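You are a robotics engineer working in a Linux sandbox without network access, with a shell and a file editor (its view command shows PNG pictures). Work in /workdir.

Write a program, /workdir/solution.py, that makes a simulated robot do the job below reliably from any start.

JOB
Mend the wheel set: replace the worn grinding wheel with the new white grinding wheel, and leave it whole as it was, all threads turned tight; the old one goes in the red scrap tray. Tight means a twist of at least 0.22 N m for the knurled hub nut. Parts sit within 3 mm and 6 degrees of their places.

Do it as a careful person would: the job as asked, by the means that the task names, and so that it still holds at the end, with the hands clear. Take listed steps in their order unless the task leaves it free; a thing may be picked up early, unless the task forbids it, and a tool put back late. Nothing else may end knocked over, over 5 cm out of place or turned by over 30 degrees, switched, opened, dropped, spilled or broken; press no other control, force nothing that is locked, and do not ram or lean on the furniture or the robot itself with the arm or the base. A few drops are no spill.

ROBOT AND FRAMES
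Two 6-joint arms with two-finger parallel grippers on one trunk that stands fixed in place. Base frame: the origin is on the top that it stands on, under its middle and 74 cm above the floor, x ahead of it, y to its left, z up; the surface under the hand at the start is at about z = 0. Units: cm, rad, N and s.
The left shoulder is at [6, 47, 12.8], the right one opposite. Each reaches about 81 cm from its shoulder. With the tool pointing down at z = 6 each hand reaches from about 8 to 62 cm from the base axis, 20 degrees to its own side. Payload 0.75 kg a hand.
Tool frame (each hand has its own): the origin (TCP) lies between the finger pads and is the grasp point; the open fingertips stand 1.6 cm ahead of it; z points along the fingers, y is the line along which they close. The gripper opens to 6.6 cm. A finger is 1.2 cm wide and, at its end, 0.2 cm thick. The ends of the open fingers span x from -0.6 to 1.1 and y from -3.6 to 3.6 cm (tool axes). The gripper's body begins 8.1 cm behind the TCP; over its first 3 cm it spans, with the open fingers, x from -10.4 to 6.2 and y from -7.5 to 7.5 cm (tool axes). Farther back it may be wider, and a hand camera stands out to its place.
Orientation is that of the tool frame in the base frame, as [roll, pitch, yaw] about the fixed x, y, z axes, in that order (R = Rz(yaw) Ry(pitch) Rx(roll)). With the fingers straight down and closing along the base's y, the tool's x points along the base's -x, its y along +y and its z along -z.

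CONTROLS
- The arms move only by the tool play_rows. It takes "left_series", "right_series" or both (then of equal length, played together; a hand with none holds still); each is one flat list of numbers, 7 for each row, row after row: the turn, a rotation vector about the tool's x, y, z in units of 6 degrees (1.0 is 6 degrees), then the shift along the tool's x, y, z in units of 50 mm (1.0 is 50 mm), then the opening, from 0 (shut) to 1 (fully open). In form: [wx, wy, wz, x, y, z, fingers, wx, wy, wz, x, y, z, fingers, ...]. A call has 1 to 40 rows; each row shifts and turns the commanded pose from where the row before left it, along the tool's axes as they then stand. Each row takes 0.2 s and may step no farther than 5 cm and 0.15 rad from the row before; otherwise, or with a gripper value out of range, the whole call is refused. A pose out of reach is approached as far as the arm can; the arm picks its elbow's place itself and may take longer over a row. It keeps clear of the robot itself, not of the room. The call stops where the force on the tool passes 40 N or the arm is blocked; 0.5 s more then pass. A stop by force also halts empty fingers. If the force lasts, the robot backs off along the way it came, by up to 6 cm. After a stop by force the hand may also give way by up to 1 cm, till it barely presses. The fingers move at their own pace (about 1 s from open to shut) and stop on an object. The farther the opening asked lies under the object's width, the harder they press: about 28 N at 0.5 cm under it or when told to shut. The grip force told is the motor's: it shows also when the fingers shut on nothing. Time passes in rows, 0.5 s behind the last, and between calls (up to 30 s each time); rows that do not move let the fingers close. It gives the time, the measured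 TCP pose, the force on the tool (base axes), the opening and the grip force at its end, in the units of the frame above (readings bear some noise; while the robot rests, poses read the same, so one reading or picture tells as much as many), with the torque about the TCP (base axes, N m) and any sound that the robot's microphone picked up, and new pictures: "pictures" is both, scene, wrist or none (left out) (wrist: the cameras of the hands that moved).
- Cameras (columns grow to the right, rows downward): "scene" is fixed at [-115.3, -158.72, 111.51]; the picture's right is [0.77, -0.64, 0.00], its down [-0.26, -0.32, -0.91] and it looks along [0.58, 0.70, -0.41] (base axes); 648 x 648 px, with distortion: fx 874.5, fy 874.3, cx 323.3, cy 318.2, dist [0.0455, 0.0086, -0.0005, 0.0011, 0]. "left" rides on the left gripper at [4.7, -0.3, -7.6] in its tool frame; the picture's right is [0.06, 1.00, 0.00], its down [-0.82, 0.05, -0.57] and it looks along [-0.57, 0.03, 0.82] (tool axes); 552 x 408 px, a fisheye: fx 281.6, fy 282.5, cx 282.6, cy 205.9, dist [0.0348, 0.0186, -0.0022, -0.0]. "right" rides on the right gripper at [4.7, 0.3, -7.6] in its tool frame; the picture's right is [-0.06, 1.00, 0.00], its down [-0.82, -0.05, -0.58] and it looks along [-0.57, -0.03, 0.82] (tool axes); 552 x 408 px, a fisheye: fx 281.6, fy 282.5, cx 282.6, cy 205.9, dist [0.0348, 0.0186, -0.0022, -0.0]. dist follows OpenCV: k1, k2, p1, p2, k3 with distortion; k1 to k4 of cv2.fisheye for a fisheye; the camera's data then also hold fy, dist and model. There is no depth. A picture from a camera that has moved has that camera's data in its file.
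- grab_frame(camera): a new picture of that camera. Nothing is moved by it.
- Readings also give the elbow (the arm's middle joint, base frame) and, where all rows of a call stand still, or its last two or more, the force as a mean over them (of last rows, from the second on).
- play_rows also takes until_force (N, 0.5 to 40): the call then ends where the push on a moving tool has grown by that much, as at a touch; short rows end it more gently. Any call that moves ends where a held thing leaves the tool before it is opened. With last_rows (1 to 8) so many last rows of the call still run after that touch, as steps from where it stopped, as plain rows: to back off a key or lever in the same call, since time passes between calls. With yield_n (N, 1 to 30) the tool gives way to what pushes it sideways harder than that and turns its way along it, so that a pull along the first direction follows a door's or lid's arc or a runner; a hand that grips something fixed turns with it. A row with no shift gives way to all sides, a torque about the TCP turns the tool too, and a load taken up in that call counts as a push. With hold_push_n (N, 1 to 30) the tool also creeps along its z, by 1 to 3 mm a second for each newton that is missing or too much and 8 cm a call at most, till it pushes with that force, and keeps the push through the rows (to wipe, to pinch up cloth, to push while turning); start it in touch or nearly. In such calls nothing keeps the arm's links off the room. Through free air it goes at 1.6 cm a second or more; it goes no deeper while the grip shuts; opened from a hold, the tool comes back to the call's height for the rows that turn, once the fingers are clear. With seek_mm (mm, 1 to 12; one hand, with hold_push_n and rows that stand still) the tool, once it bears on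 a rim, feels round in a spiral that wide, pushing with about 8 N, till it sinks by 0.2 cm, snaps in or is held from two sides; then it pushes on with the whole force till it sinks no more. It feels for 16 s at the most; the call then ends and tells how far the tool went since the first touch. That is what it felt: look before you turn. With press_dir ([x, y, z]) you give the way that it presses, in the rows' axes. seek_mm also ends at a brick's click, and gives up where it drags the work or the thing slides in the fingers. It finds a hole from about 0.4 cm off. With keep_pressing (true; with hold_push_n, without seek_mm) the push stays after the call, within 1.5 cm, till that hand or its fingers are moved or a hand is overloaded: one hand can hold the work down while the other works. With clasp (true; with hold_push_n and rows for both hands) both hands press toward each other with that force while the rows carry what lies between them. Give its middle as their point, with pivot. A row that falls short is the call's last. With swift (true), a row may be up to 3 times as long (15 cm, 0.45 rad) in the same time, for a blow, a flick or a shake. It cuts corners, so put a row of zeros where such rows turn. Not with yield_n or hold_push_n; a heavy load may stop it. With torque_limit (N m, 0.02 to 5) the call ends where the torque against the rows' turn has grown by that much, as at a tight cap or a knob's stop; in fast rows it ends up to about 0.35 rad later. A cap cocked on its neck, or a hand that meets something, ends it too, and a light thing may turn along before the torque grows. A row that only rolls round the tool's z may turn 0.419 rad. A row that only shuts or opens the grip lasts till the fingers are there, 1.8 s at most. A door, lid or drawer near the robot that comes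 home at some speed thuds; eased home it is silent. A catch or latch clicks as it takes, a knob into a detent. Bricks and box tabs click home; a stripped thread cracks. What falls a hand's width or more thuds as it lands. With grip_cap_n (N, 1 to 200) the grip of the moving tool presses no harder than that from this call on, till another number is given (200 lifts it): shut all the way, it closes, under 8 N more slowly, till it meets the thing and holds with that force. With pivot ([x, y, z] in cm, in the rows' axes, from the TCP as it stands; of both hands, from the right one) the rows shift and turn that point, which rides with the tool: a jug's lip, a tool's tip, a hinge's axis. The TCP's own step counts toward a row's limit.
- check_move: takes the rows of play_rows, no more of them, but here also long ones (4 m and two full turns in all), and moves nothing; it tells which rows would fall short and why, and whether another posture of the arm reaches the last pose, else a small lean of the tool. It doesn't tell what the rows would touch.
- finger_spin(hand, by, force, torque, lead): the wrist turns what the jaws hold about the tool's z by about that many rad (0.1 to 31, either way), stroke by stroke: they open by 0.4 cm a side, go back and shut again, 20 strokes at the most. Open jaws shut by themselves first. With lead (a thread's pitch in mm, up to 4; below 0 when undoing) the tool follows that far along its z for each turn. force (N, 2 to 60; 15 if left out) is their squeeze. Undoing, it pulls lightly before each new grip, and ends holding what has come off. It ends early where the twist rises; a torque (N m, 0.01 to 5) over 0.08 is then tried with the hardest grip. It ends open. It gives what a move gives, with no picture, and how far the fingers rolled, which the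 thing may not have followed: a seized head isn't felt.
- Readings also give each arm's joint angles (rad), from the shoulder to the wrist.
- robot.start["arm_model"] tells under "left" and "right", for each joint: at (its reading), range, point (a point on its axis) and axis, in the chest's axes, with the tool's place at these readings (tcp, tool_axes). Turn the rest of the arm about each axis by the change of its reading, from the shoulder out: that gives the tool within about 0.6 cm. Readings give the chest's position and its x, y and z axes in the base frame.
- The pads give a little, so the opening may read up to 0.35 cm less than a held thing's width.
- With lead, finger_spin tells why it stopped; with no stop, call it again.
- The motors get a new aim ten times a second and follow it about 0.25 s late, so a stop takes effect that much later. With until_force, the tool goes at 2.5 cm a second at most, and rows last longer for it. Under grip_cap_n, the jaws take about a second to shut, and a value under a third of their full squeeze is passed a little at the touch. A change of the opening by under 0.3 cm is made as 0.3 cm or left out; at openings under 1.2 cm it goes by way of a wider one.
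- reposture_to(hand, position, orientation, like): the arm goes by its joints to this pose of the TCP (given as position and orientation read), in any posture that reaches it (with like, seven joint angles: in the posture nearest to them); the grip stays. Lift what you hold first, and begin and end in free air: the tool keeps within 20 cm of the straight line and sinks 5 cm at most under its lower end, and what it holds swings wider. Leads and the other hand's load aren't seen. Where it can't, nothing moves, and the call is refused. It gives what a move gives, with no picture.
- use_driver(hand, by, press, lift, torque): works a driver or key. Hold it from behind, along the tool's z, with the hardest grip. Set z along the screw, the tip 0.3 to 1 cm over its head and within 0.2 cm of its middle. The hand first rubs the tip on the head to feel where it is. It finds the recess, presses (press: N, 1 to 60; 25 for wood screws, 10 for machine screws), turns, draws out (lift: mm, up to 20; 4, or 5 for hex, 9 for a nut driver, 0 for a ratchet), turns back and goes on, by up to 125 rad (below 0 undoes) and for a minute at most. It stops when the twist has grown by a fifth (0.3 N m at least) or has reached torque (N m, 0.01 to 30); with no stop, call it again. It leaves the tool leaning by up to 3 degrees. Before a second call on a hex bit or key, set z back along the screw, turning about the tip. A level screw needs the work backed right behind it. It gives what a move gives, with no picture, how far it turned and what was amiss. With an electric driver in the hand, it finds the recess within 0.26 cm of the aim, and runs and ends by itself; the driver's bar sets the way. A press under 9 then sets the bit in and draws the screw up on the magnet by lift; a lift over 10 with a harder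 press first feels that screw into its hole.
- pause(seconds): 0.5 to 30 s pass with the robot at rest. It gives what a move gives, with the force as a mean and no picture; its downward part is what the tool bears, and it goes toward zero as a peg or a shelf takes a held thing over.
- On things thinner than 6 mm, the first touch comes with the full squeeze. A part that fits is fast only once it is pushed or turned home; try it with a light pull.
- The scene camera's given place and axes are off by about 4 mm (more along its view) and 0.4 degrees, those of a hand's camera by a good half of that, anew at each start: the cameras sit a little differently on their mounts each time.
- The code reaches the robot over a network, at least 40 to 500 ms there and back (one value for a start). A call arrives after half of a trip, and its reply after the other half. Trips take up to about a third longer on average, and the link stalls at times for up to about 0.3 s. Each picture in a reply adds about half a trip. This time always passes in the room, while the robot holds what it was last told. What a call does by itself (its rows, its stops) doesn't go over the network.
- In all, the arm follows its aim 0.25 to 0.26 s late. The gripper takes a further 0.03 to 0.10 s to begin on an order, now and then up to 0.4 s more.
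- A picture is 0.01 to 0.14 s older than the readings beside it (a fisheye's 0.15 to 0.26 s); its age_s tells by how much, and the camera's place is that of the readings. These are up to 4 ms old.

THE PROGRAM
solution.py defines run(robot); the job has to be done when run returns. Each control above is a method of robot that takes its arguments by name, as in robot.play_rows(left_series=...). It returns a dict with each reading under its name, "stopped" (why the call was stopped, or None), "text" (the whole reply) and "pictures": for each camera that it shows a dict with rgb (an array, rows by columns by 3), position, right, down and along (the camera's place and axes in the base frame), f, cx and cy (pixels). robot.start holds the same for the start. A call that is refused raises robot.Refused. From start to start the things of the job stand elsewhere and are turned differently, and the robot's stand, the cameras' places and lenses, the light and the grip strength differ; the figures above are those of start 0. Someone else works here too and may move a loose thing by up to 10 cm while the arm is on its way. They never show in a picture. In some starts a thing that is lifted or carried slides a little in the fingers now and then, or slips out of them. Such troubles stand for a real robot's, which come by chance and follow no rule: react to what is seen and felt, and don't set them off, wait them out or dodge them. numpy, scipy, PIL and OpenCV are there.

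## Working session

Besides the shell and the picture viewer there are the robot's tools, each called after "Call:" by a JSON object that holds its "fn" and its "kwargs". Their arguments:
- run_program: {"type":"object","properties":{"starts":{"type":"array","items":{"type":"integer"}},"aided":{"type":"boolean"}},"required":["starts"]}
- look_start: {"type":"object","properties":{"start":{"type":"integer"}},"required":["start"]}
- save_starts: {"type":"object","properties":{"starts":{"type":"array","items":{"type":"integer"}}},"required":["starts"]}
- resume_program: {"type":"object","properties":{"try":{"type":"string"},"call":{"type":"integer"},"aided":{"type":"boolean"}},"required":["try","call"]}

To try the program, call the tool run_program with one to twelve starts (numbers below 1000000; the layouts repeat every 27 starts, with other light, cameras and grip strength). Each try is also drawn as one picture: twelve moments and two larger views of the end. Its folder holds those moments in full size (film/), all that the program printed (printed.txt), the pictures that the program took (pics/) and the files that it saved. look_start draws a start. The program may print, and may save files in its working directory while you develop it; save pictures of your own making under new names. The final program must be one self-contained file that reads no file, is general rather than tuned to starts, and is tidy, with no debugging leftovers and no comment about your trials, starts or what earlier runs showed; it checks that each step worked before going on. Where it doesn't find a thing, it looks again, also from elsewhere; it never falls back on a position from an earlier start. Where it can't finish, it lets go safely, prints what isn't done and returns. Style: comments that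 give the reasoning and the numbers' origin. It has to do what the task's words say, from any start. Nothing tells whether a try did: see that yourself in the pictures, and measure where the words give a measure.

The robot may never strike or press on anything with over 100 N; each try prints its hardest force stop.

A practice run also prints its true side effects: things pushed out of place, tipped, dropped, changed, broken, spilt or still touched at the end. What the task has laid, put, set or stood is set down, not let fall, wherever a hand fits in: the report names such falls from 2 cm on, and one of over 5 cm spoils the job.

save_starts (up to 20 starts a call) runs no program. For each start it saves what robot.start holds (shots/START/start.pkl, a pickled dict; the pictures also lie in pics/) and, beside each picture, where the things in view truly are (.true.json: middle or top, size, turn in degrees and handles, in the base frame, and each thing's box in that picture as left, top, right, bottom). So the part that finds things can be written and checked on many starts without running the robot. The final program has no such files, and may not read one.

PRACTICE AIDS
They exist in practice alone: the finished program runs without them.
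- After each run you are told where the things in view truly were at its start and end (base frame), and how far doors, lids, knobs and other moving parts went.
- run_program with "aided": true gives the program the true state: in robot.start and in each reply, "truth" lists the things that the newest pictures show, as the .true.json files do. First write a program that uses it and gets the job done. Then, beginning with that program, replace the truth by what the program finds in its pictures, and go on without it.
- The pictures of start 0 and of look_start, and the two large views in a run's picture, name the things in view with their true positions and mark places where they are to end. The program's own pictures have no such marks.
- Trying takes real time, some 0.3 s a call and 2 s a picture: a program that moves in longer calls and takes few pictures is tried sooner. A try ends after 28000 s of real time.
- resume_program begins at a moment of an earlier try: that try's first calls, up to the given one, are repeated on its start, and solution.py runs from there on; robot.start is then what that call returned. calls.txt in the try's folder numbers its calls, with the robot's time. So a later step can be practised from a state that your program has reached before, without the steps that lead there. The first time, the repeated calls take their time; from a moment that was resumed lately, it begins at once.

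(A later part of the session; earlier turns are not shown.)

```bash
cd /workdir && sed -n 120,183p src/20_things.py; cat src/40_arm.py src/50_room.py
```

```text
            along = np.abs(X[..., 2:] - (foot + top) / 2) - (top - foot) / 2
            found.append(box_distance(np.concatenate([across, along], -1)))
        return np.min(found, 0)

    def outline(self, eye, step):
        """Points on all edges that `eye` might see, and the edges' directions (own frame)."""
        eye = (eye - self.p) @ self.R
        points, tangents = [], []

        def line(a, b):
            count = int(np.linalg.norm(b - a) / step)
            points.append(a + np.outer((np.arange(count) + 0.5) / max(count, 1), b - a))
            tangents.append(np.tile(unit(b - a), (count, 1)))

        for kind, size, foot, top, _ in self.pieces:
            for z in (top, foot) if top - foot > 0.1 else (top,):
                if kind == "block":
                    corners = np.array([(x * size[0], y * size[1], z)
                                        for x, y in ((1, 1), (1, -1), (-1, -1), (-1, 1))])
                    for i in range(4):
                        line(corners[i], corners[i - 1])
                else:
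                    for radius in filter(None, size):
                        points.append(circle(radius, z, max(12, int(2 * np.pi * radius / step))))
                        tangents.append(np.cross(UP, points[-1]) / radius)
            if kind == "disc" and np.hypot(*eye[:2]) > size[0]:
                for side in (-1, 1):
                    t = np.arctan2(eye[1], eye[0]) + side * np.arccos(size[0] / np.hypot(*eye[:2]))
                    line(size[0] * heading(t) + foot * UP, size[0] * heading(t) + top * UP)
        return np.vstack(points), np.vstack(tangents)


def cast_rays(things, eye, rays):
    """For each ray: how far it goes, the colour it meets and a number for that face (0: bench)."""
    depth = np.where(rays[:, 2] < -1e-6, eye[2] / np.maximum(-rays[:, 2], 1e-6), 1e4)
    colour = np.tile(np.array(COLOURS["bench"], float), (len(rays), 1))
    face, number = np.zeros(len(rays), int), 0
    for thing in things:
        o, d = (eye - thing.p) @ thing.R, rays @ thing.R
        d = np.where(np.abs(d) < 1e-9, 1e-9, d)
        a, b = d[:, 0] ** 2 + d[:, 1] ** 2, d[:, :2] @ o[:2]

        def through_tube(radius):
            square = b * b - a * (o[:2] @ o[:2] - radius ** 2)
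            root = np.sqrt(np.maximum(square, 0))
            return (-b - root) / a, np.where(square > 0, (root - b) / a, -1e5)

        for kind, size, foot, top, name in thing.pieces:
            number += 2
            near, far = np.sort([(foot - o[2]) / d[:, 2], (top - o[2]) / d[:, 2]], axis=0)
            if kind == "disc":
                enter, leave = through_tube(size[0])
            else:
                walls = np.sort([(s * np.array(size) - o[:2]) / d[:, :2] for s in (-1, 1)], axis=0)
                enter, leave = walls[0].max(1), walls[1].min(1)
            t = np.maximum(near, enter)
            if kind == "disc" and size[1]:
                enter, out = through_tube(size[1])
                t = np.where((enter < t) & (t < out), out, t)
            hit = (t < np.minimum(far, leave)) & (t > 0) & (t < depth)
            upright = (t > near)[hit]
            depth[hit], face[hit] = t[hit], number + upright
            colour[hit] = np.outer(np.where(upright, 0.72, 1.0), COLOURS[name])  # sides get less light
    return depth, colour, face


# ---------------------------------------------------------------- one arm

# The joints as their readings show them in free moves: how far (rad) a command has to lead before
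# the joint overcomes its friction, how that grows with the joint's load (rad per N m), and how far
# the joint gives under the arm's own weight (rad per N m).
FRICTION = np.array([3.2, 8.6, 4.9, 4.3, 4.5, 3.7]) / 1000
FRICTION_BY_LOAD = np.array([0, 1.25, 0.85, 0, 0, 0]) / 1000
SOFTNESS = np.array([0, 2.7, 1.6, 9.4, 4.4, 0]) / 1000
SOFTNESS_TO_LOAD = np.array([0, 4.6, 4.3, 22, 8, 87]) / 1000  # the motors make up for part of the own weight only
FULL_GAP = 6.6


def row(pose, to, opening):
    """The row of play_rows that leads from one pose to another."""
    return np.r_[to_rotvec(pose[1].T @ to[1]) / np.radians(6), (to[0] - pose[0]) @ pose[1] / 5,
                 np.clip(opening / FULL_GAP, 0, 1)]


class Arm:
    """Moves one arm in true coordinates.

    Rows are steps of the commanded pose, so that pose is tracked in `aim`. The commands lead the
    wanted joint angles (`goal`) by the friction (`rubbing`, -1 to 1 for each joint), by the sag
    under the arm's own weight and a `weight` between the fingers, and by a `trim` for the rest."""

    def __init__(self, robot, side):
        self.robot, self.side = robot, side
        self.as_read, self.chain = Chain(side, robot.start), Chain(side, robot.start)
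        self.read(robot.start)
        p, R = self.aim = self.as_read.pose(self.q)
        picture = robot.start["pictures"][side]
        self.camera_p, self.camera_R = R.T @ (picture["position"] - p), R.T @ camera_axes(picture)
        self.opening, self.goal = self.gap, self.q.copy()
        self.rubbing, self.trim = np.zeros(6), np.zeros(6)
        self.weight = 0.0
        self.held = self.in_hand = None  # the part in the fingers, and its pose in the tool frame
        # Up in front of its own shoulder an arm is out of the other one's way.
        self.home = self.chain.solve(self.chain.shoulder + [22, 0, 19], axes(-UP, heading(np.pi)), 1)
        self.claim = None  # postures that the other arm has to leave room for
        self.gain = np.ones(3, np.float32)

    def read(self, reply):
        """Take over a reply's readings; the pose has finer digits than the joint angles."""
        self.reply, side = reply, self.side
        q = np.delete(reply[side + "_joint angles"], 2)
        p, R = self.as_read.pose(q)
        shift, turn = self.as_read.jacobian(q)
        seen = Rotation.from_euler("xyz", reply[side + "_orientation"]).as_matrix()
        A = np.vstack([shift.T / 0.01, turn.T / 0.0005, np.eye(6) / 0.001])
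        b = np.r_[(reply[side + "_position"] - p) / 0.01, to_rotvec(seen @ R.T) / 0.0005, np.zeros(6)]
        self.q = q + np.linalg.lstsq(A, b, rcond=None)[0]
        self.gap = reply[side + "_grip_width"]
        self.twist = abs(reply[side + "_moment"][2])

    @property
    def pose(self):
        return self.chain.pose(self.q)

    @property
    def bend(self):
        return 1 if self.goal[4] > 0 else -1

    @property
    def spin(self):
        """The tool's angle about its own z."""
        return self.chain.sign * self.goal[5]

    @property
    def lag(self):
        """How far the hand is from its goal."""
        return self.pose[0] - self.chain.pose(self.goal)[0]

    def spheres(self):
        """Where the arm is, or is going to be."""
        P, radii = arm_spheres(self.chain, self.q if self.claim is None else self.claim, hand_spheres(self.gap))
        return P.reshape(1, -1, 3), np.tile(radii, len(P))

    def lost_aim(self):
        """After a stop the robot sets the commanded pose to the measured one."""
        self.aim, self.goal = self.as_read.pose(self.q), self.q.copy()
        self.rubbing, self.trim = np.zeros(6), np.zeros(6)

    def command(self, q):
        """The joint angles to ask for so that the arm, coming from its last goal, stops at q."""
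        self.rubbing = np.clip(self.rubbing + (q - self.goal) / 0.003, -1, 1)
        self.goal = np.array(q)
        own, load = self.chain.torques(q, self.weight)
        friction = FRICTION + FRICTION_BY_LOAD * np.abs(own + load)
        return q + friction * self.rubbing - SOFTNESS * own - SOFTNESS_TO_LOAD * load + self.trim

    def play(self, path, openings=None):
        """Run through joint angles, a row for each. Returns why the robot stopped, or None."""
        rows = []
        for i, q in enumerate(path):
            if openings is not None:
                self.opening = openings[i]
            ps, Rs = between([self.aim, self.as_read.pose(self.command(q))], 4.5, 0.14)
            for pose in zip(ps[1:], Rs[1:]):
                rows.append(row(self.aim, pose, self.opening))
                self.aim = pose
        for first in range(0, len(rows), 40):
            stopped = self.send(rows[first:first + 40])
            if stopped:
                return stopped
        return None

    def allows(self, path, opening):
        """Whether the robot's own guard would let the hand through these joint angles."""
        path = path[np.linspace(0, len(path) - 1, min(len(path), 40)).round().astype(int)]
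        poses = [self.aim, *zip(*self.as_read.pose(path - SOFTNESS * self.chain.torques(path, 0.0)[0]))]
        rows = [row(pose, to, opening) for pose, to in zip(poses, poses[1:])]
        return "fall short" not in self.robot.check_move(**{self.side + "_series": np.ravel(rows).tolist()})["text"]

    def send(self, rows, **options):
        self.read(self.robot.play_rows(**{self.side + "_series": np.ravel(rows).tolist()}, **options))
        stopped = self.reply["stopped"] or ("out of reach" if "out of reach" in self.reply["text"] else None)
        if stopped:
            self.lost_aim()
        return stopped

    def roll(self, to, **options):
        """Turn the last joint alone, to a given spin."""
        turn = to - self.spin
        count = int(abs(turn) / 0.4) + 1
        self.aim = self.aim[0], self.aim[1] @ about(2, turn)
        self.goal = np.r_[self.goal[:5], self.chain.sign * to]
        return self.send([[0, 0, turn / count / np.radians(6), 0, 0, 0, self.opening / FULL_GAP]] * count, **options)

    def line(self, poses, step=1.5, turn=0.08):
        """Joint angles along straight lines from the present goal through true poses."""
        ps, Rs = between([self.chain.pose(self.goal)] + list(poses), step, turn)
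        path = self.chain.solve(ps[1:], Rs[1:], self.bend)
        if (self.chain.margin(path) < 0).any():
            raise Mishap(f"the {self.side} arm cannot reach a pose")
        return path

    def glide(self, *poses, step=1.5, turn=0.08):
        return self.play(self.line(poses, step, turn))

    def gets_there(self, back, give):
        """Whether the hand is at its goal, with less than `give` cm of lag in the direction `back`.

        The force reading is mostly friction, so a block is told by the lag. Friction too can hold
        the hand back by 5 mm, but unlike an obstacle it gives way when that much more is asked."""
        if self.lag @ back > give and np.linalg.norm(self.lag) < 1.0:
            trim, self.trim = self.trim, self.trim + 0.8 * (self.goal - self.q)
            if self.play([self.goal] * 2):
                return False
            self.trim = trim
        return self.lag @ back < give and np.linalg.norm(self.lag) < 1.0

    def ease(self, *poses, step=0.4, give=0.45):
        """Move slowly where something may be in the way. Returns whether the hand got there."""
        back = unit(self.chain.pose(self.goal)[0] - poses[-1][0])
        return not self.glide(*poses, step=step, turn=0.025) and self.gets_there(back, give)

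    def settle(self, *poses, within=0.17):
        """In free air: go through some poses, if any, and correct what is then still lacking."""
        stopped = poses and self.glide(*poses)
        goal = self.goal.copy()
        for _ in range(3):
            miss = goal - self.q
            if stopped or np.linalg.norm(self.lag) > 2.0:
                raise Mishap(f"the {self.side} hand met something")
            if np.linalg.norm(self.lag) < within and np.abs(miss).max() < 0.1 * within:
                break
            # A joint that stopped short is asked for more. One that overshot only has its lead for
            # the friction turned round, since more than that would make it overshoot again.
            self.trim += np.where(miss * self.rubbing < 0, 0.0, 0.8 * miss)
            self.goal = self.q.copy()
            stopped = self.play([goal, goal])

    def wriggle(self, high, low, R, width):
        """Go down in a star of strokes across the way, so that a bore which rests on a step of
        the spindle passes the very middle and drops. Returns whether the hand got down."""
        stopped = self.glide((high, R), step=0.4)
        star = [(high + (low - high) * k / 10 + width * heading(2.8 * k), R) for k in range(10)]
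        return not (stopped or self.glide(*star, (low, R), step=1.2 * width)) and self.gets_there(UP, 0.42)

    def swing(self, goal):
        """Go to joint angles by the joints, which also passes through a straight wrist.

        A long swing is made in pieces, so that the robot has no cause to choose a way of its own."""
        for count in range(1, 6):
            tcp = self.chain.pose(np.linspace(self.goal, goal, 8 * count + 1))[0]
            pieces = [tcp[8 * i:8 * i + 9] for i in range(count)]
            if all(rod_distance(P, P[0], P[-1] + 1e-6, 0).max() < 14 and P[:, 2].min() > P[[0, -1], 2].min() - 3.5
                   for P in pieces):
                break
        self.trim = np.zeros(6)
        for q in np.linspace(self.goal, goal, count + 1)[1:]:
            before = self.goal, self.rubbing
            command = self.command(q)
            p, R = self.as_read.pose(command)
            try:
                self.read(self.robot.reposture_to(
                    hand=self.side, position=p.tolist(), like=np.insert(command, 2, 0).tolist(),
                    orientation=Rotation.from_matrix(R).as_euler("xyz").tolist()))
            except self.robot.Refused:
                self.goal, self.rubbing = before
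                raise
            self.aim = p, R
            if self.reply["stopped"]:
                self.lost_aim()
                raise Mishap(f"the {self.side} arm was stopped: {self.reply['stopped']}")

    def fingers(self, opening, rows=1):
        self.rubbing = np.zeros(6)
        return self.play([self.goal] * rows, np.linspace(self.gap, opening, rows + 1)[1:])

    def rest(self):
        """Take the lead for the friction off: a joint that stands with it creeps on by that much."""
        self.rubbing = np.zeros(6)
        return self.play([self.goal] * 2)

    def look(self, room):
        """A picture from this hand, taken when the arm has rested for longer than the picture's age."""
        self.rest()
        return View(self.robot.grab_frame(camera=self.side)["pictures"][self.side], self, room)


# ---------------------------------------------------------------- keeping clear

# The arms keep within a box round the work: a rack stands along the bench's back, 48 cm from the
# wheel set (before or behind the robot), and a wall beside the bench.
HALF_DEPTH, HALF_WIDTH = 41.0, 60.0
GOOD = 2.5  # a clearance in cm beyond which more is no better
WHEEL_WEIGHT = 5.0  # N
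SHOULDER_TORQUE = 12.5  # N m as Chain.torques has it; a little over this the motor gives out


def load_spheres(part, p, R):
    """A part as spheres in the tool frame, where it has the pose p, R."""
    radius = 1.0 if part.is_wheel else 1.25
    centres = circle(part.radius - 0.8 * radius, part.height / 2, 18 if part.is_wheel else 8)
    if part.is_wheel:
        centres = np.vstack([centres, circle(3.8, part.height / 2, 8)])
    return np.column_stack([p + centres @ R.T, np.full(len(centres), radius)])


class Room:
    """The arms and all that they have to keep clear of."""

    def __init__(self, arms):
        self.arms = arms
        self.things = [Thing("mast foot", (0, 0, 0)), Thing("mast", (0, 0, 7), about(1, -0.3))]
        self.middle = np.array([15.0, 0.0, 0.0])  # of the work: between the hands, till the wheel set is found
        self.unknown_up_to = 0.0  # hands keep above this height while the things aren't all found
        self.random = np.random.default_rng(0)

    def named(self, name):
        return [thing for thing in self.things if thing.name == name]

    def other(self, arm):
        return self.arms[arm is self.arms[0]]

    def group(self, base):
        """A thing and all that is on it."""
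        return [base] + [thing for thing in self.things if thing.on is base]

    def under(self, thing):
        """All that a thing stands on, down to the bench."""
        return [thing.on] + self.under(thing.on) if thing.on else []

    def distance(self, P, skip=()):
        return np.min([thing.distance(P) for thing in self.things if thing not in skip], 0)

    def clearance(self, arm, q, gap, touching=(), carried=None, load=np.zeros((0, 4)), floor=0.0):
        """For each posture: the least distance from the arm and its load to anything else, up to GOOD.
        What is left of the joints' range and of the shoulder's strength counts as a distance too.

        touching: the things that the fingers and the load are meant to come close to.
        carried, load: a part in the fingers, and its spheres in the tool frame."""
        q = np.atleast_2d(q)
        least = np.minimum(12 * (arm.chain.margin(q) - 0.03), GOOD)
        if carried is not None and carried.is_wheel:
            strain = np.abs(sum(arm.chain.torques(np.nan_to_num(q), WHEEL_WEIGHT))[..., 1])
            least = np.minimum(least, 0.8 * (SHOULDER_TORQUE - strain))
        reached = least > 0
        hand = np.vstack([load, hand_spheres(gap)])
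        count, tips = len(hand), len(hand) - BODY_SPHERES
        if not reached.any():
            return least
        P, radii = arm_spheres(arm.chain, q[reached], hand)
        found = [self.distance(P, [carried, *touching]) - radii,
                 HALF_DEPTH - np.abs(P[..., 0] - self.middle[0]) - radii, HALF_WIDTH - np.abs(P[..., 1]) - radii]
        found += [thing.distance(P[:, tips:]) - radii[tips:] for thing in touching if thing is not carried]
        # The height over the bench is known far better than any other distance.
        found.append(8 * (P[..., 2] - radii - max(floor, self.unknown_up_to))[:, len(load):count])
        # The robot shortens rows where the hand nears its own body, hence the 1.5 cm.
        own = slice(count, count + 8)  # the upper arm and the elbow's half of the forearm
        found.append(sphere_gaps(P[:, :count], radii[:count], P[:, own], radii[own]) - 1.5)
        found += [base_distance(P[:, :count], a.chain.shoulder) - radii[:count] - 1.5 for a in self.arms]
        found.append(sphere_gaps(P, radii, *self.other(arm).spheres()) - 1.5)
        # It does the same at its mast, within the bounds that check_move tells; these go by the readings.
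        P, radii = arm_spheres(arm.as_read, q[reached], hand_spheres(gap))
        found.append(box_distance(np.stack([np.hypot(P[..., 0], P[..., 1]) - 6.0, P[..., 2] - 6.5], -1)) - radii)
        found.append(rod_distance(P, 7 * UP, (-15, 0, 56), 3.3) - radii)
        found.append(rod_distance(P, (-13, 0, 61), (-13, 0, 70), 9.0) - radii)  # the head on the mast
        least[reached] = np.minimum(least[reached], np.concatenate(found, 1).min(1))
        return least

    def route(self, arm, goal, direct=True):
        """Postures to swing through to `goal` with an empty hand, or None."""
        def clearances(q):
            return self.clearance(arm, q, FULL_GAP, floor=3.0)

        def free(a, b):
            q, wanted = np.linspace(a, b, int(np.abs(b - a).max() / 0.04) + 2), 1.8
            # Near a tight start or goal, the way need not be much wider than it is there.
            for end, there in zip(ends, tight):
                wanted = np.minimum(wanted, there - 0.2 + 3 * np.abs(q - end).max(1))
            return bool((clearances(q) > wanted).all())

        ends = np.array([arm.goal, goal])
        tight = clearances(ends)
        if direct and free(arm.goal, goal):
            return [goal]
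        for spread in (0.15, 0.3, 0.6):
            vias = arm.goal + self.random.random((120, 1)) * (goal - arm.goal)
            vias += self.random.normal(0, spread, vias.shape)
            vias = vias[clearances(vias) > 2.0]
            vias = vias[np.argsort(np.abs(vias - arm.goal).max(1) + np.abs(vias - goal).max(1))][:25]
            firsts, lasts = [], []
            for via in vias:
                firsts += [via] * free(arm.goal, via)
                lasts += [via] * free(via, goal)
                if firsts and lasts and firsts[-1] is lasts[-1]:
                    return [via, goal]
            for first, last in itertools.product(firsts[:5], lasts[:5]):
                if free(first, last):
                    return [first, last, goal]
        return None

    def viewpoints(self, arm, target, distances, looked_at=(), below=None):
        """Clear postures from which the hand's camera has `target` in free view, just over the fingertips.

        below: a thing under the target whose top has to show as well."""
        away, rise, bearing, roll = (a.ravel() for a in np.meshgrid(
            distances, np.radians([45, 60, 75] + [38] * (below is not None)), np.radians(np.arange(0, 360, 30)), np.radians(np.arange(0, 360, 30))))
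        facing = about(2, bearing) @ about(1, -np.pi / 2 - rise) @ about(2, roll)
        eyes = target - away[:, None] * facing[..., 2]
        R = facing @ about(1, 0.3)  # the line of sight lies 0.3 rad from the tool's z, toward its -x
        q = np.vstack([arm.chain.solve(eyes - R @ arm.camera_p, R, bend) for bend in (1, -1)])
        eyes = np.vstack([eyes, eyes])
        usable = self.clearance(arm, q, FULL_GAP, floor=6.0) >= 2.0
        q, eyes = q[usable], eyes[usable]
        sight = eyes[:, None] + np.linspace(0.1, 0.75, 10)[:, None] * (target - eyes)[:, None]
        hidden = np.minimum(self.distance(sight, looked_at), sphere_gaps(sight, 0, *self.other(arm).spheres()))
        usable = hidden.min(1) > 3.0
        if below is not None:
            sight = eyes[:, None] + np.linspace(0.3, 0.9, 25)[:, None] * (below.p + below.height * UP - eyes)[:, None]
            usable &= self.distance(sight, [below]).min(1) > 0.6
        return q[usable]
```

```bash
cd /workdir && cat src/60_ways.py
```

```text
# ---------------------------------------------------------------- ways to take and set down

TIPS = 1.6  # the fingertips stand this far ahead of the TCP
OVER_SPINDLE = SPINDLE_TIP + 1.7  # height of a part's foot when it is carried over the hub
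THREAD_TOP = 15.75  # height of the nut's foot where it rests on the thread's first turn
LEANS = (0.45, -0.45, 0.8, -0.8)  # of the hand at a ring that stands where it can't be reached from straight above
STROKE = 2.85  # the last joint's range each way, less a margin


def from_above(part, foot):
    """Tool pose at a ring on the z axis. The fingertips end 0.3 cm over its foot; at the spacer higher,
    which keeps the gripper's body over the spindle's tip, and at a rest well over its plate."""
    return (foot + TIPS + {"spacer": 1.0, "rest": 1.4}.get(part.name, 0.3)) * UP, axes(-UP, heading(0))


def at_rim(height, tilt, back=0.0):
    """Tool pose at a wheel on the z axis, with a finger over and one under its rim: the wheel is too
    wide for the gripper. The fingertips are at `height`; the hand points down by `tilt` degrees."""
    R = axes([-np.cos(np.radians(tilt)), 0, -np.sin(np.radians(tilt))], heading(np.pi / 2))
    return np.array([PINCH - TIPS + back, 0, height]) - TIPS * R[:, 2], R


def manoeuvre(part, on, foot, taking):
    """The poses that set a part down with its foot at a height on the z axis; backwards they take it.

    Returns the poses with the part (from over the place down to it), those of the empty hand
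    from there on, and the fingers' gap for these."""
    base = on.name if on else "bench"
    if not part.is_wheel:
        over = from_above(part, OVER_SPINDLE if base == "hub" else foot + 6.5)
        # The nut is pressed onto its thread: one that is caught on the spindle's tip then lags by over 1 cm.
        last = 0.0 if taking else -0.2 if threaded(part, on) else 0.08
        return [over, from_above(part, foot + last)], [over], FULL_GAP
    middle, high = foot + part.height / 2, OVER_SPINDLE + part.height / 2
    if base == "hub" and taking and middle > 9:
        # On the way up the hand points up by as much as a wheel droops in the fingers, since a wheel
        # jams on the spindle at 5 degrees. The gap lets a finger in between the two wheels.
        laden = [at_rim(high, -1.5), at_rim(middle + 0.6, -1.5), at_rim(middle + 0.05, 0)]
        return laden, [at_rim(middle + 0.1, 0.5, 4.2), at_rim(high, 10, 5)], 2.8
    if base == "hub" and taking:
        # The gripper's rail reaches 7.5 cm down at 9.7 cm behind the tips. At the lower wheel it takes
        # a tilt of 4.5 degrees to clear even the tray's floor, so the hand comes in steeply and levels late.
        laden = [at_rim(high, -1.5), at_rim(middle + 2.6, -1.5), at_rim(middle + 0.05, 4.5)]
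        return laden, [at_rim(middle - 0.2, 20, 1.8), at_rim(middle, 30, 4.2), at_rim(high, 20, 5)], 2.8
    if base == "hub":
        # The lower wheel goes its last 2 cm on the lower finger as the gripper opens, so the hand stays level.
        low = max(middle + 0.1, 9.6)
        gap = FULL_GAP if low > middle + 1 else 2.7
        return [at_rim(high, 0), at_rim(low, 0)], [at_rim(low, 0, 4.5), at_rim(high, 10, 5)], gap
    if base == "rest":
        # At 14 degrees the rail clears the bench, and the wheel just touches the rest's far edge.
        return [at_rim(16, 14), at_rim(5.75, 14)], [at_rim(5.75, 14, 4.5), at_rim(17, 20, 5)], FULL_GAP
    # The wheel's far edge meets the tray's floor; the lower finger then lets the near edge down.
    # That brings the wheel 2 to 3 cm toward the hand, so it is put in 2 cm beyond the middle.
    empty = [at_rim(3.9, 50, -2.6), at_rim(4.9, 50, 1.2), at_rim(17, 45, 4)]
    return [at_rim(16, 28, -1), at_rim(6.55, 28, -2)], empty, FULL_GAP


def smooth(chain, q):
    """Whether rows can follow joint paths: in range, with no jump and no straight wrist."""
    return ((chain.margin(q) > 0.04).all(-1) & (np.abs(q[..., 4]) > 0.22).all(-1)
            & (np.abs(np.diff(q, axis=-2)) < 0.5).all((-1, -2)))


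def grip_width(part):
    return part.height if part.is_wheel else 2 * part.radius


def threaded(part, on):
    return part.name == "nut" and on is not None and on.name == "hub"


class Way:
    """A manoeuvre at a place, turned to a bearing. The `hold` is an angle of the hand on the part:
    at a wheel a half roll or none, at a ring its lean about the line between the pads."""

    def __init__(self, arm, part, on, place, taking, bearing, hold):
        self.arm, self.part, self.on, self.place = arm, part, on, np.array(place, float)
        self.taking, self.bearing, self.hold = taking, bearing, hold
        self.q, self.clearance = None, 0.0  # the postures along it and the room they leave, set by the planner
        self.lay_out()

    def lay_out(self, in_hand=None):
        """Work out the poses, for a part that sits in the hand as meant or as measured."""
        laden, empty, self.gap = manoeuvre(self.part, self.on, self.place[2], self.taking)
        if self.part.is_wheel:
            (p, R), hold, shift = at_rim(self.part.height / 2, 0), about(2, self.hold), np.zeros(3)
        else:
            # The pads touch a ring 1 cm ahead of the TCP. A leaning fingertip's corner needs more height.
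            (p, R), hold = from_above(self.part, 0), about(1, self.hold)
            shift = (1 - 0.35 * abs(self.hold)) * UP - hold @ UP
        turn = about(2, self.bearing)
        self.in_hand = -(p + R @ shift) @ R @ hold, (R @ hold).T
        poses = [(self.place * [1, 1, 0] + turn @ (p + R @ shift), turn @ R @ hold) for p, R in laden + empty]
        if in_hand is not None:
            # The part is round, so of its turn in the hand only the tilt of its axis matters.
            level = from_rotvec(np.cross(in_hand[1][:, 2], self.in_hand[1][:, 2]))
            poses = [(p + R @ (self.in_hand[0] - level @ in_hand[0]), R @ level) for p, R in poses]
        self.laden, self.empty = poses[:len(laden)], poses[len(laden):]
        if in_hand is not None and not self.part.is_wheel:
            # A ring that sits high in the fingers is let go before their tips meet what it is put on.
            p, R = self.laden[-1]
            tips = p[2] + TIPS * R[2, 2] - 0.6 * abs(R[2, 0]) - self.part.radius * abs(R[2, 1])
            self.laden[-1] = p + max(min(self.place[2], SEATS["nut"]) + 0.1 - tips, 0) * UP, R


class Planner:
    """Chooses arm, bearing and path for bringing a part from one place to another."""

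    def __init__(self, room):
        self.room = room
        self.failed = []  # ways that didn't work; those like them are the last to be chosen

    def clearance(self, arm, *arguments, **options):
        """Clearances with the idle arm at home, which is where it will be."""
        idle = self.room.other(arm)
        idle.claim = idle.home
        found = self.room.clearance(arm, *arguments, **options)
        idle.claim = None
        return found

    def ways(self, arm, part, on, place, taking, holds=None, bends=(1, -1)):
        """All ways of one arm at a place that keep clear of everything."""
        found, bearings = [], np.radians(np.arange(0, 360, 7.5 if part.is_wheel else 15))
        # A ring that has fallen into the tray can't be gripped where its walls or the worn wheel are in the way.
        touching = self.room.group(on) if on and (part.is_wheel or on.name != "tray") else []
        turns = about(2, bearings)
        for hold in holds or ((0.0, np.pi) if part.is_wheel else (0.0,)):
            first = Way(arm, part, on, place * UP, taking, 0.0, hold)
            ps, Rs = between(first.laden + first.empty, 2.5, 0.15)
            count = len(between(first.laden, 2.5, 0.15)[0])
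            for bend in bends:
                q = arm.chain.solve(place * [1, 1, 0] + ps @ np.swapaxes(turns, 1, 2), turns[:, None] @ Rs, bend)
                usable = np.flatnonzero(smooth(arm.chain, q))
                if not len(usable):
                    continue
                laden = self.clearance(arm, q[usable, :count], grip_width(part), touching, part)
                empty = self.clearance(arm, q[usable, count - 1:], first.gap, touching, part)
                if threaded(part, on):  # the hand turns all the way round there
                    spun = [np.r_[q[usable[0], count - 1, :5], spin] for spin in np.linspace(-STROKE, STROKE, 24)]
                    empty = np.minimum(empty, self.clearance(arm, spun, FULL_GAP, touching).min())
                for i, least in zip(usable, np.minimum(laden.min(1), empty.min(1))):
                    if least > 0.3:
                        alike = sum(way.arm is arm and np.abs(way.q[0] - q[i, 0]).max() < 0.3 for way in self.failed)
                        found.append(Way(arm, part, on, place, taking, bearings[i], hold))
                        found[-1].q, found[-1].clearance = q[i], least - 1.2 * alike
        return found

    def carry(self, way, start):
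        """Postures that bring the part from posture `start` to the beginning of a way, or None."""
        chain, part = way.arm.chain, way.part
        (p0, R0), (p1, R1) = chain.pose(start), chain.pose(way.q[0])
        aside, load = unit(np.cross(UP, p1 - p0)), load_spheres(part, *way.in_hand)
        steps = (1.8, 0.07) if part.is_wheel else (2.5, 0.12)
        for off, rise, share in itertools.product((0, 9, -9), (0, 4), (0.5, 0.25, 0.75)):
            via = p0 + share * (p1 - p0) + off * aside
            via[2] = max(p0[2], p1[2]) + rise
            poses = [(p0, R0), (via, R0 @ from_rotvec(share * to_rotvec(R0.T @ R1))), (p1, R1)]
            q = chain.solve(*between(poses, *steps), np.sign(start[4]))
            if smooth(chain, q):
                clear = self.clearance(way.arm, q, grip_width(part), carried=part, load=load)
                if clear.min() > min(1.2, clear[0] - 0.15, clear[-1] - 0.15):
                    return q
        return None

    def pair(self, takes, puts):
        """The roomiest way to take and way to set down between which the part can be carried."""
        pairs = [(min(take.clearance, put.clearance) + 0.1 * (take.clearance + put.clearance)
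                  - 0.25 * np.abs(take.q[0] - put.q[0]).max() - 0.05 * np.abs(take.q[-1] - take.arm.goal).max(),
                  take, put)
                 for take in takes for put in puts
                 if take.arm is put.arm and take.hold == put.hold and take.q[0, 4] * put.q[0, 4] > 0
                 and (take.part.name != "rest" or take.bearing == put.bearing)]  # a rest is not to be turned
        pairs.sort(key=lambda entry: -entry[0])
        # Neighbours in the list fail alike, so go on through it in growing strides.
        for i in np.unique(np.geomspace(1, len(pairs), 40).astype(int)) if pairs else ():
            _, take, put = pairs[i - 1]
            if self.carry(put, take.q[0]) is not None:
                return take, put
        return None

    def plan(self, part, on, place):
        """Ways to take a part where it is and to set it down at a place, or None."""
        takes, puts = [], []
        for arm in self.room.arms:
            own = self.ways(arm, part, part.on, part.p, True)
            takes, puts = takes + own, puts + (self.ways(arm, part, on, place, False) if own else [])
        return self.pair(takes, puts)

    def onward(self, take, on, place):
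        """A way to set down the part that was taken, from where the hand now is, or None."""
        arm = take.arm
        here = Way(arm, take.part, take.on, take.place, True, take.bearing, take.hold)
        here.q, here.clearance = arm.goal[None], GOOD
        ways = self.pair([here], self.ways(arm, take.part, on, place, False, (take.hold,), (arm.bend,)))
        return ways and ways[1]

    def rehearse(self, pink_rest):
        """Plan all moves of the wheels, with the pink one waiting on a certain rest.

        Returns the least clearance and the spheres that the hands will sweep; nothing is changed."""
        room, named = self.room, self.room.named
        things, (hub,), (tray,) = room.things, named("hub"), named("tray")
        (pink,), (worn,), (white,) = (named(colour + " wheel") for colour in ("pink", "worn", "white"))
        before = [(wheel, wheel.p, wheel.on) for wheel in (pink, worn, white)]
        room.things = [thing for thing in things if thing.is_wheel or thing.on is not hub]
        least, swept = GOOD, []
        for wheel, on in ((pink, pink_rest), (worn, tray), (white, hub), (pink, hub)):
            ways = self.plan(wheel, on, place_on(wheel, on))
            if ways is None:
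                least = 0.0
                break
            for way in ways:
                P, radii = arm_spheres(way.arm.chain, way.q, hand_spheres(way.gap))
                swept.append(np.column_stack([P.reshape(-1, 3), np.tile(radii, len(P))]))
                least = min(least, way.clearance)
            wheel.p, wheel.on = place_on(wheel, on), on
        for wheel, p, on in before:
            wheel.p, wheel.on = p, on
        room.things = things
        return least, np.vstack(swept) if swept else None

    def on_bench(self, P):
        """Those of some places that are sure to be on the bench.

        Its edge doesn't show against the floor, but it is a rectangle square to the robot,
        so it reaches at least as far each way as the things that stand on it."""
        feet = np.vstack([thing.p + circle(thing.radius, 0) for thing in self.room.things if thing.on is None])
        return P[(P[:, 0] > feet[:, 0].min() + 3) & (P[:, 0] < feet[:, 0].max() - 3) & (np.abs(P[:, 1]) < 40)]

    def stands(self, rest):
        """Places for a rest, its own if possible and others 4 cm apart, at which a wheel on it touches nothing."""
        room, found = self.room, []
        P = np.vstack([rest.p, self.on_bench(grid(rest.p, 14.0, 1.0, 0)[:, :3])])
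        skip = [rest] + room.named("leaflet")  # its block is oversize, and the hand's clearance keeps it off
        P = P[room.distance(P[:, None] + circle(7.5, ON_REST + 0.65, 48), skip).min(1) > 1.0]
        P = P[room.distance(P[:, None] + circle(4.5, 0.3), [rest]).min(1) > 0.0]
        for arm in room.arms:  # a wheel's far edge dips to 2.2 cm as it is set down
            P = P[base_distance(P[:, None] + circle(7.5, 2.2, 48), arm.chain.shoulder).min(1) > 0.6]
        for p in P[np.argsort(np.linalg.norm(P - rest.p, axis=1), kind="stable")]:
            found += [p] * all(np.linalg.norm(p - other) >= 4 for other in found)
        return found

    def waiting_place(self):
        """A free rest for the pink wheel, where that is to stand, and the room that the wheels' moves then need.

        A rest is only moved where the wheels can't be moved otherwise, or only with under 0.65 cm to spare."""
        room, best, most = self.room, None, 0.0
        options = [(np.linalg.norm(p - rest.p), rest, p) for rest in room.named("rest")
                   if room.group(rest) == [rest] for p in self.stands(rest)]
        for shift, rest, place in sorted(options, key=lambda option: option[0])[:16]:
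            if shift and most > 0.65:
                break
            if not shift or self.plan(rest, None, place):
                stands, rest.p = rest.p, place
                least, swept = self.rehearse(rest)
                rest.p = stands
                if least > most + 0.2 * (shift > 0):
                    best, most = (rest, place, swept), least
        if best is None:
            raise Trouble("the wheels cannot be moved without touching something")
        return best

    def spots(self, ring, keep_free):
        """Places (support, foot) for a ring that are clear of all things and of some spheres.

        Those on the bench come first, in order of their distance from the hub; the last resort is
        the top of a part that came off before it, and so goes back on after it."""
        room, (hub,) = self.room, self.room.named("hub")
        P = self.on_bench(grid(hub.p, 44, 2.0, 0)[:, :3])
        P = P[np.min([room.distance(P + z * UP, [ring]) for z in (1, 4, 8)], 0) > ring.radius + 2.2]
        P = P[np.linalg.norm(P - room.named("tray")[0].p, axis=1) > 12]
        found = [(None, p) for p in P[np.argsort(np.linalg.norm(P - hub.p, axis=1))]]
        found += [(thing, place_on(ring, thing)) for thing in room.things
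                  if SEATS.get(thing.name, 0) > SEATS[ring.name] and room.group(thing) == [thing]]
        return [(on, p) for on, p in found
                if (Thing(ring.name, p).distance(keep_free[:, :3]) - keep_free[:, 3]).min() > 1.5]

    def parking(self, ring, keep_free):
        """Ways to bring a ring to the first spot with room to spare, else to the roomiest; or None.

        The hand leans if it has to, but only toward a spot from which it can take the ring upright."""
        spots, best = self.spots(ring, keep_free), None
        for holds in ((0.0,), LEANS):
            takes = {arm: self.ways(arm, ring, ring.on, ring.p, True, holds) for arm in self.room.arms}
            for spot, arm in itertools.product(spots, filter(takes.get, takes)):
                most = best[1].clearance if best else 0.0
                if most > 2.0:
                    break
                puts = [way for way in self.ways(arm, ring, *spot, False) if way.clearance > most]
                if puts and holds is LEANS:
                    puts = self.ways(arm, ring, *spot, False, {take.hold for take in takes[arm]})
                best = self.pair(takes[arm], [way for way in puts if way.clearance > most]) or best
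            if best:
                return best
        return None

    def tipping(self, ring):
        """An arm, its first posture and its poses to tip over a ring that stands on its rim.

        The shut fingers push along the ring's axis near its top, toward the side with more room.
        They rise as they push, like the face that they touch; a level push only slides the ring."""
        room, options = self.room, []
        middle = ring.p + ring.R[:, 2] * ring.height / 2
        for push in (ring.R[:, 2], -ring.R[:, 2]):
            lands = middle + (ring.radius + ring.height / 2) * push
            free = min(room.distance(lands, [ring]), *(base_distance(lands, a.chain.shoulder) for a in room.arms))
            for arm, bearing, lean, bend in itertools.product(room.arms, range(0, 360, 30), (0.0, *LEANS), (1, -1)):
                R = axes(-UP, heading(np.radians(bearing))) @ about(1, lean)
                touch = middle - ring.height / 2 * push + 0.4 * ring.radius * UP - TIPS * R[:, 2]
                poses = [(touch + along * push + up * UP, R) for along, up in ((-3.2, 6), (-3.2, -1.2), (3.2, 2.4))]
                down, across = (arm.chain.solve(*between(part), bend) for part in (poses[:2], poses[1:]))
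                if smooth(arm.chain, np.vstack([down, across])):
                    least = min(self.clearance(arm, down, 0.0).min(),
                                self.clearance(arm, across, 0.0, carried=ring).min())
                    # A little chance in the choice keeps a second attempt from being the same.
                    merit = least + min(free, 8.0) - abs(lean) + 0.5 * room.random.random()
                    options += [(merit, arm, down[0], poses)] * bool(least > 0.5)
        if not options:
            raise Trouble(f"the {ring.name} stands on its rim where no hand can get at it")
        return max(options, key=lambda option: option[0])[1:]


def place_on(part, on):
    """Where a part's foot belongs on the hub, a rest, the tray or another part."""
    seat = THREAD_TOP if part.name == "nut" else SEATS[part.name]
    return on.p * [1, 1, 0] + {"hub": seat, "rest": ON_REST, "tray": IN_TRAY}.get(on.name, on.p[2] + on.height) * UP
```

```bash
cd /workdir && cat src/70_survey.py src/90_job.py
```

```text
# ---------------------------------------------------------------- knowing the bench

# The least score of marks that counts as the thing: near where it is expected, and anywhere on the bench.
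FOUND, SURE = 0.6, 0.68


def grid(centre, reach, step, z, turns=(0.0,)):
    """Trials for a Search within `reach` of a place."""
    side = np.arange(-reach, reach + 0.01, step)
    trials = np.stack(np.meshgrid(centre[0] + side, centre[1] + side, z, turns), -1).reshape(-1, 4)
    return trials[np.hypot(*(trials[:, :2] - centre[:2]).T) <= reach]


def wheel_set(place):
    """The hub with all its parts as they are at the start."""
    hub = Thing("hub", place * [1, 1, 0])
    return [hub] + [Thing(name, hub.p + seat * UP, on=hub) for name, seat in SEATS.items() if name != "white wheel"]


class Bench:
    """Moves empty hands, takes pictures and keeps the room's things up to date with them."""

    def __init__(self, robot):
        self.robot = robot
        self.arms = [Arm(robot, side) for side in ("left", "right")]
        self.room, self.hub = Room(self.arms), None

    def travel(self, arm, goal):
        """Swing an empty hand to a posture along a clear route."""
        for attempt in range(4):
            route = self.room.route(arm, goal, direct=attempt == 0)
            if route is None:
                continue
            try:
                for via in route:
                    arm.swing(via)
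                return
            except self.robot.Refused:
                pass  # the robot's own check is stricter than this route's; try another one
        raise Mishap(f"no clear route for the {arm.side} arm")

    def go_home(self, arm):
        if np.abs(arm.goal - arm.home).max() > 0.2:
            self.travel(arm, arm.home)

    def look_at(self, arm, target, distances, looked_at=(), unlike=(), below=None):
        """A list of one view of a place, or of none if the arm has no posture for it.

        It is taken from the nearest posture, or from the one most unlike some earlier views."""
        q = self.room.viewpoints(arm, target, distances, looked_at, below)
        merit = -np.abs(q - arm.goal).max(1)
        earlier = [view.q for view in unlike if view.arm is arm]
        if earlier:
            # Turns of the wrist's roll and spin count less, since they have twice the others' range.
            apart = np.linalg.norm((q[:, None] - earlier) * [2, 1.5, 1.5, 0.6, 1, 0.5], axis=2).min(1)
            merit = apart + 0.25 * merit
        for _ in range(min(len(q), 4)):
            try:
                self.travel(arm, q[merit.argmax()])
                return [arm.look(self.room)]
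            except Mishap:
                merit -= 10 * (np.abs(q - q[merit.argmax()]).max(1) < 0.6)
        return []

    def search(self, views, thing, trials, step, turn=0.0):
        """The best place for a thing among trials, and its score. It can't stand in another thing."""
        others = [t for t in self.room.things if t is not thing and t is not thing.on and t.on is not thing]
        apart = np.min([t.distance(trials[:, :3] + UP * thing.height / 2)
                        for t in others if t.on is None or t.on is not thing.on], 0)
        trials = trials[apart > 0.75 * min(thing.radius, 4.0)]
        return Search(views, thing, others).best(trials, step, turn) if views and len(trials) else (None, 0.0)

    def fit(self, views, thing, turn=0.0):
        """Shift a thing, and turn it with this spread, onto its edges. Returns how well they match."""
        things = self.room.things
        edges = adjust(views, things, [([thing], [1.0, 1.0, 0, 0, 0, turn])], reaches=(12, 8, 5, 3, 2))
        return np.concatenate([found.weight[found.thing == things.index(thing)] for found in edges] + [[0]]).mean()

    def discover(self, views, thing, trials, step, turn=0.0):
        """Add a thing to the room if the views show it."""
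        found, score = self.search(views, thing, trials, step, turn)
        if score >= SURE:
            thing.p, thing.R = found[:3], about(2, found[3]) @ thing.R
            self.room.things.append(thing)
        return score >= SURE

    def survey(self):
        """Find all things and calibrate both arms by them."""
        room, middle = self.room, self.room.middle + 8 * UP
        room.unknown_up_to = 27.0  # the tallest thing on the bench is the leaflet
        for arm in self.arms:
            self.go_home(arm)
        views = []
        for arm in self.arms * 3:
            views += self.look_at(arm, middle, (34, 40), unlike=views)
            pink = Thing("pink wheel", middle)
            found, score = self.search(views[-1:], pink, grid(middle, 30, 1.0, SEATS[pink.name]), 1.0)
            if score >= FOUND:
                break
            self.go_home(arm)
        else:
            raise Trouble("the wheel set was not found")
        room.things += wheel_set(found[:3])
        self.hub, room.middle = room.named("hub")[0], found[:3]
        room.unknown_up_to = 19.0  # the views of the wheel set are all near it, far from the leaflet
        views = self.calibrate(arm)
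        for attempt in range(8):
            missing = self.find_the_rest(views)
            if not missing:
                break
            for arm in self.arms:  # look round the wheel set, a quarter at a time and then in between
                views += self.look_at(arm, self.hub.p + 25 * heading(attempt * np.pi * 0.625), (45, 55), unlike=views)
                self.go_home(arm)
        else:
            raise Trouble(f"the {missing} was not found")
        self.turn_tray(views)
        loose = [(room.group(thing), [1, 1, 0, 0, 0, 0.1 * (thing.name in ("hub", "tray"))])
                 for thing in room.things if thing.name in ("hub", "tray", "rest")]
        loose += [([thing], [0.2, 0.2, 0, 0, 0, 0]) for thing in room.things if thing.is_wheel]  # play in the bore
        adjust(views, room.things, loose, arms=self.arms)
        room.unknown_up_to = 0.0

    def turn_tray(self, views):
        """The tray is so nearly square that it takes its edges to tell the long side from the short one."""
        (tray,), fits = self.room.named("tray"), []
        for pose in [(tray.p, about(2, turn) @ tray.R) for turn in (0, np.pi / 2)]:
            tray.p, tray.R = pose
            fits.append((self.fit(views, tray, 0.1), tray.p, tray.R))
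        _, tray.p, tray.R = max(fits, key=lambda fit: fit[0])

    def calibrate(self, first):
        """Fit the arms' error figures so that six unlike views from each hand agree on where the
        wheel set stands. Returns those views."""
        stack, views, used, edges = self.room.group(self.hub), [], [], []
        for arm in (first, self.room.other(first)):
            for _ in range(14):
                if sum(view.arm is arm for view in used) == 6:
                    break
                for view in self.look_at(arm, self.hub.p + 9 * UP, (24, 32), stack, views):
                    views.append(view)
                    # The readings are too far off for edges to be matched at once: first find the set in
                    # this view alone, then let the camera go to wherever fits the set's outline best.
                    pink = Thing("pink wheel", self.hub.p)
                    found, score = Search([view], pink, []).best(grid(pink.p, 12, 0.8, SEATS[pink.name]), 0.8)
                    if score >= FOUND:
                        edges += adjust([view], wheel_set(found[:3]), slack=(2.0, 0.06), reaches=(10, 7, 5, 3))
                        used.append(view)
                        view.slack[:] = 0
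                        view.place()
            self.go_home(arm)
            if sum(view.arm is arm for view in used) < 4:
                raise Trouble(f"the {arm.side} hand got too few views of the wheel set to be calibrated")
        loose = [(stack, [5, 5, 0, 0, 0, 0.1])]
        adjust(used, stack, loose, arms=self.arms, reaches=(100,), edges=edges)
        adjust(used, stack, loose, arms=self.arms, reaches=(6, 4, 3))
        return used

    def find_the_rest(self, views):
        """Search the views for the things round the wheel set. Returns the name of one still missing."""
        room, centre = self.room, self.hub.p
        if not room.named("leaflet"):
            # It leans back by 31 degrees and is set up to face the wheel set, more or less.
            trials = np.array([np.r_[centre + away * heading(bearing), bearing + skew]
                               for away in np.arange(14, 40, 2.0) for bearing in np.arange(0, 6.28, 0.1)
                               for skew in np.arange(-0.5, 0.51, 0.1)])
            self.discover(views, Thing("leaflet", centre, about(1, 0.54)), trials, 2.0, 0.1)
        if not room.named("tray"):
            self.discover(views, Thing("tray", centre), grid(centre, 45, 2.0, 0, np.arange(0, 3.1, 0.2)), 2.0, 0.2)
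        if not room.named("white wheel"):
            white = Thing("white wheel", centre)
            if self.discover(views, white, grid(centre, 45, 1.0, ON_REST), 1.0):
                white.on = Thing("rest", white.p * [1, 1, 0])
                room.things.append(white.on)
        for name in ("leaflet", "tray", "white wheel"):
            if not room.named(name):
                return name
        for _ in range(3):
            if not self.discover(views, Thing("rest", centre), grid(centre, 42, 0.8, 0), 0.8):
                break
        return "free rest" if len(room.named("rest")) < 2 else None


# ---------------------------------------------------------------- the job

class Job(Handler):
    """Takes the wheel set apart down to the worn wheel and builds it up again on the white one."""

    def __init__(self, robot):
        super().__init__(robot)
        self.to_do = [(name, "aside") for name in ("nut", "collar", "flange")]
        self.to_do += [("pink wheel", "rest"), ("spacer", "aside"), ("worn wheel", "tray")]
        self.to_do += [(name, "hub") for name in ("white wheel", "spacer", "pink wheel", "flange", "collar", "nut")]
        self.rest, self.rest_places = None, {}  # what the pink wheel waits on, and where that is to stand
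        self.swept = None  # the room that the wheels' moves need
        self.origin = self.destination = None  # (support, foot) from and to which a part is being moved
        self.detour = False  # whether that destination is only a stop on the way

    def prepare(self):
        """Find everything, and make sure that the wheels can be moved before anything is undone."""
        self.survey()
        self.rest, place, self.swept = self.planner.waiting_place()
        self.rest_places = {"place for the work": place, "old place": self.rest.p}
        shift = np.linalg.norm(place - self.rest.p)
        self.to_do[:0] = [("rest", "place for the work")] * bool(shift)
        self.to_do += [("rest", "old place")] * bool(shift > 3.0)  # up to 5 cm it counts as in its place

    def plan(self, part, where):
        """Ways to take a part and to set it down at its destination, or None."""
        if part is self.rest:
            return self.planner.plan(part, None, self.rest_places[where])
        if where == "aside":
            waiting = [np.r_[self.rest.p + 2 * UP, 7.8]] * (self.room.group(self.rest) == [self.rest])
            return self.planner.parking(part, np.vstack([self.swept] + waiting))
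        on = self.rest if where == "rest" else self.room.named(where)[0]
        return self.planner.plan(part, on, place_on(part, on))

    def lying_places(self, part, step):
        """Where a part may have come to lie: what it would be on, and trials for a Search there."""
        yield None, grid(self.hub.p, 45, step, 0)
        if part.name not in SEATS:
            return
        yield self.hub, grid(self.hub.p, 0, 1, [SEATS[part.name], SPINDLE_STEP, SPINDLE_TIP])
        for thing in self.room.things:
            if thing is not part and thing.name in ("tray", "rest", *SEATS):
                reach = thing.radius if thing.is_wheel or thing.name == "tray" else 1.5
                yield thing, grid(thing.p, reach, step, place_on(part, thing)[2])

    def locate(self, part):
        """Search for a part that has slipped or been shifted: first where it was, then all round."""
        room, last, views = self.room, part.p * [1, 1, 0], []
        step = min(part.radius / 5, 1.0)
        arms = sorted(self.arms, key=lambda arm: np.linalg.norm(arm.pose[0] - last))
        for attempt in range(10):
            target = last if attempt < 4 else self.hub.p + 20 * heading(2.4 * attempt)
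            arm = arms[attempt % 2]
            self.go_home(room.other(arm))
            views += self.look_at(arm, target + 4 * UP, (30, 40), room.group(self.hub), views)
            if len(views) < 2:  # it takes two views to tell a height
                continue
            finds, part.R = [], np.eye(3)
            for part.on, trials in self.lying_places(part, step):
                near = np.linalg.norm((trials[:, :3] - last)[:, :2], axis=1) < (14 if attempt < 4 else 60)
                found, score = self.search(views, part, trials[near], step)
                # Steel has look-alikes on the wheels, so of two finds the nearer one is favoured.
                merit = score and score - 0.01 * np.linalg.norm((found[:3] - last)[:2])
                finds.append((merit, found, score, part.on))
            _, found, score, part.on = max(finds, key=lambda find: find[0])
            if score >= FOUND / 2:  # a ring on its rim shows only that much of a lying one's marks
                part.p = found[:3]
                if self.stands_on_rim(part, views) or score >= FOUND:
                    return
        raise Trouble(f"the {part.name} is lost")

    def stands_on_rim(self, part, views):
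        """Fit a part as lying and a ring also as standing on its rim, and keep the pose that fits better."""
        lying, p = self.fit(views, part), part.p
        if not part.is_wheel and part.on is not self.hub and part is not self.rest:
            part.R = about(1, np.pi / 2)
            trials = grid(p, 5.0, 0.6, p[2] + part.radius, np.arange(0, np.pi, 0.3))
            found, score = self.search(views, part, trials, 0.6, 0.3)
            if score >= FOUND:
                part.p, part.R = found[:3], about(2, found[3]) @ part.R
                if self.fit(views, part, 0.3) > max(lying, 0.16):  # edges that are not there get up to 0.15
                    return True
        part.p, part.R = p, np.eye(3)
        return False

    def attempt(self, part, where):
        """Take a part, unless it is in the fingers, and set it down. Returns whether it has arrived."""
        if self.way is None:
            ways = self.plan(part, where)
            # A ring that has come to lie in a tight corner is first fetched out of it.
            self.detour = ways is None and where == "hub" and not part.is_wheel
            ways = self.plan(part, "aside") if self.detour else ways
            if ways is None:
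                raise Mishap(f"no way was found to move the {part.name}")
            self.origin, self.destination = (part.on, part.p), (ways[1].on, ways[1].place)
            if not self.pick_up(ways[0]):
                return False
        self.set_down(*self.destination)
        return not self.detour

    def bring(self, part, where):
        """Move a part to its destination, trying again by other ways after each mishap."""
        self.planner.failed, self.watched = [], []
        for _ in range(12):
            self.way = self.way if any(arm.held for arm in self.arms) else None
            try:
                if part.on_rim:
                    self.lay_flat(part)
                elif self.attempt(part, where):
                    return
                else:
                    continue
            except Mishap as mishap:
                print(f"Trying again, since {mishap}.")
                self.planner.failed += [self.way] * (self.way is not None)
            if not any(arm.held for arm in self.arms):
                self.locate(part)
                if self.has_arrived(part, where):
                    return
        raise Trouble(f"the {part.name} could not be brought to its place")

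    def has_arrived(self, part, where):
        """Whether a part lies where it is wanted; the nut also has to be tightened there."""
        if part.on is None or part.on.name != where or part.name == "nut":
            return False
        miss = part.p - place_on(part, part.on)
        return abs(miss[2]) < 0.3 and np.linalg.norm(miss) < (4.0 if where == "tray" else 1.0)

    def work(self):
        self.prepare()
        while self.to_do:
            name, where = self.to_do[0]
            self.bring(self.rest if name == "rest" else self.room.named(name)[0], where)
            self.to_do.pop(0)

    def withdraw(self):
        """Put down whatever is still held, and take the hands away."""
        for arm in self.arms:
            if arm.held:
                try:
                    self.set_down(*self.origin)
                except (Trouble, self.robot.Refused):
                    self.put_down_here(arm)
        for arm in self.arms:
            self.go_home(arm)

    def put_down_here(self, arm):
        """The last resort: lower the hand till the part rests on something, let go and draw back."""
        p, R = arm.chain.pose(arm.goal)
        for z in np.arange(p[2], 1.5, -0.8):
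            if arm.held and not arm.ease((np.r_[p[:2], z], R)):
                break
        arm.held, arm.weight = None, 0.0
        arm.fingers(FULL_GAP, rows=8)
        back = arm.pose[0] - 5 * R[:, 2]
        arm.glide((back, R), (np.r_[back[:2], p[2]], R), step=0.8)


def run(robot):
    job = Job(robot)
    for stage in (job.work, job.withdraw):
        try:
            stage()
        except (Trouble, robot.Refused) as trouble:
            print(f"Stopped, since {trouble}.")
    for name, where in job.to_do:
        print(f"Not done: the {name} has still to be put {'aside' if where == 'aside' else 'on the ' + where}.")
    if not job.to_do:
        print("The white wheel is on, the nut is tight and the worn wheel lies in the scrap tray.")
```

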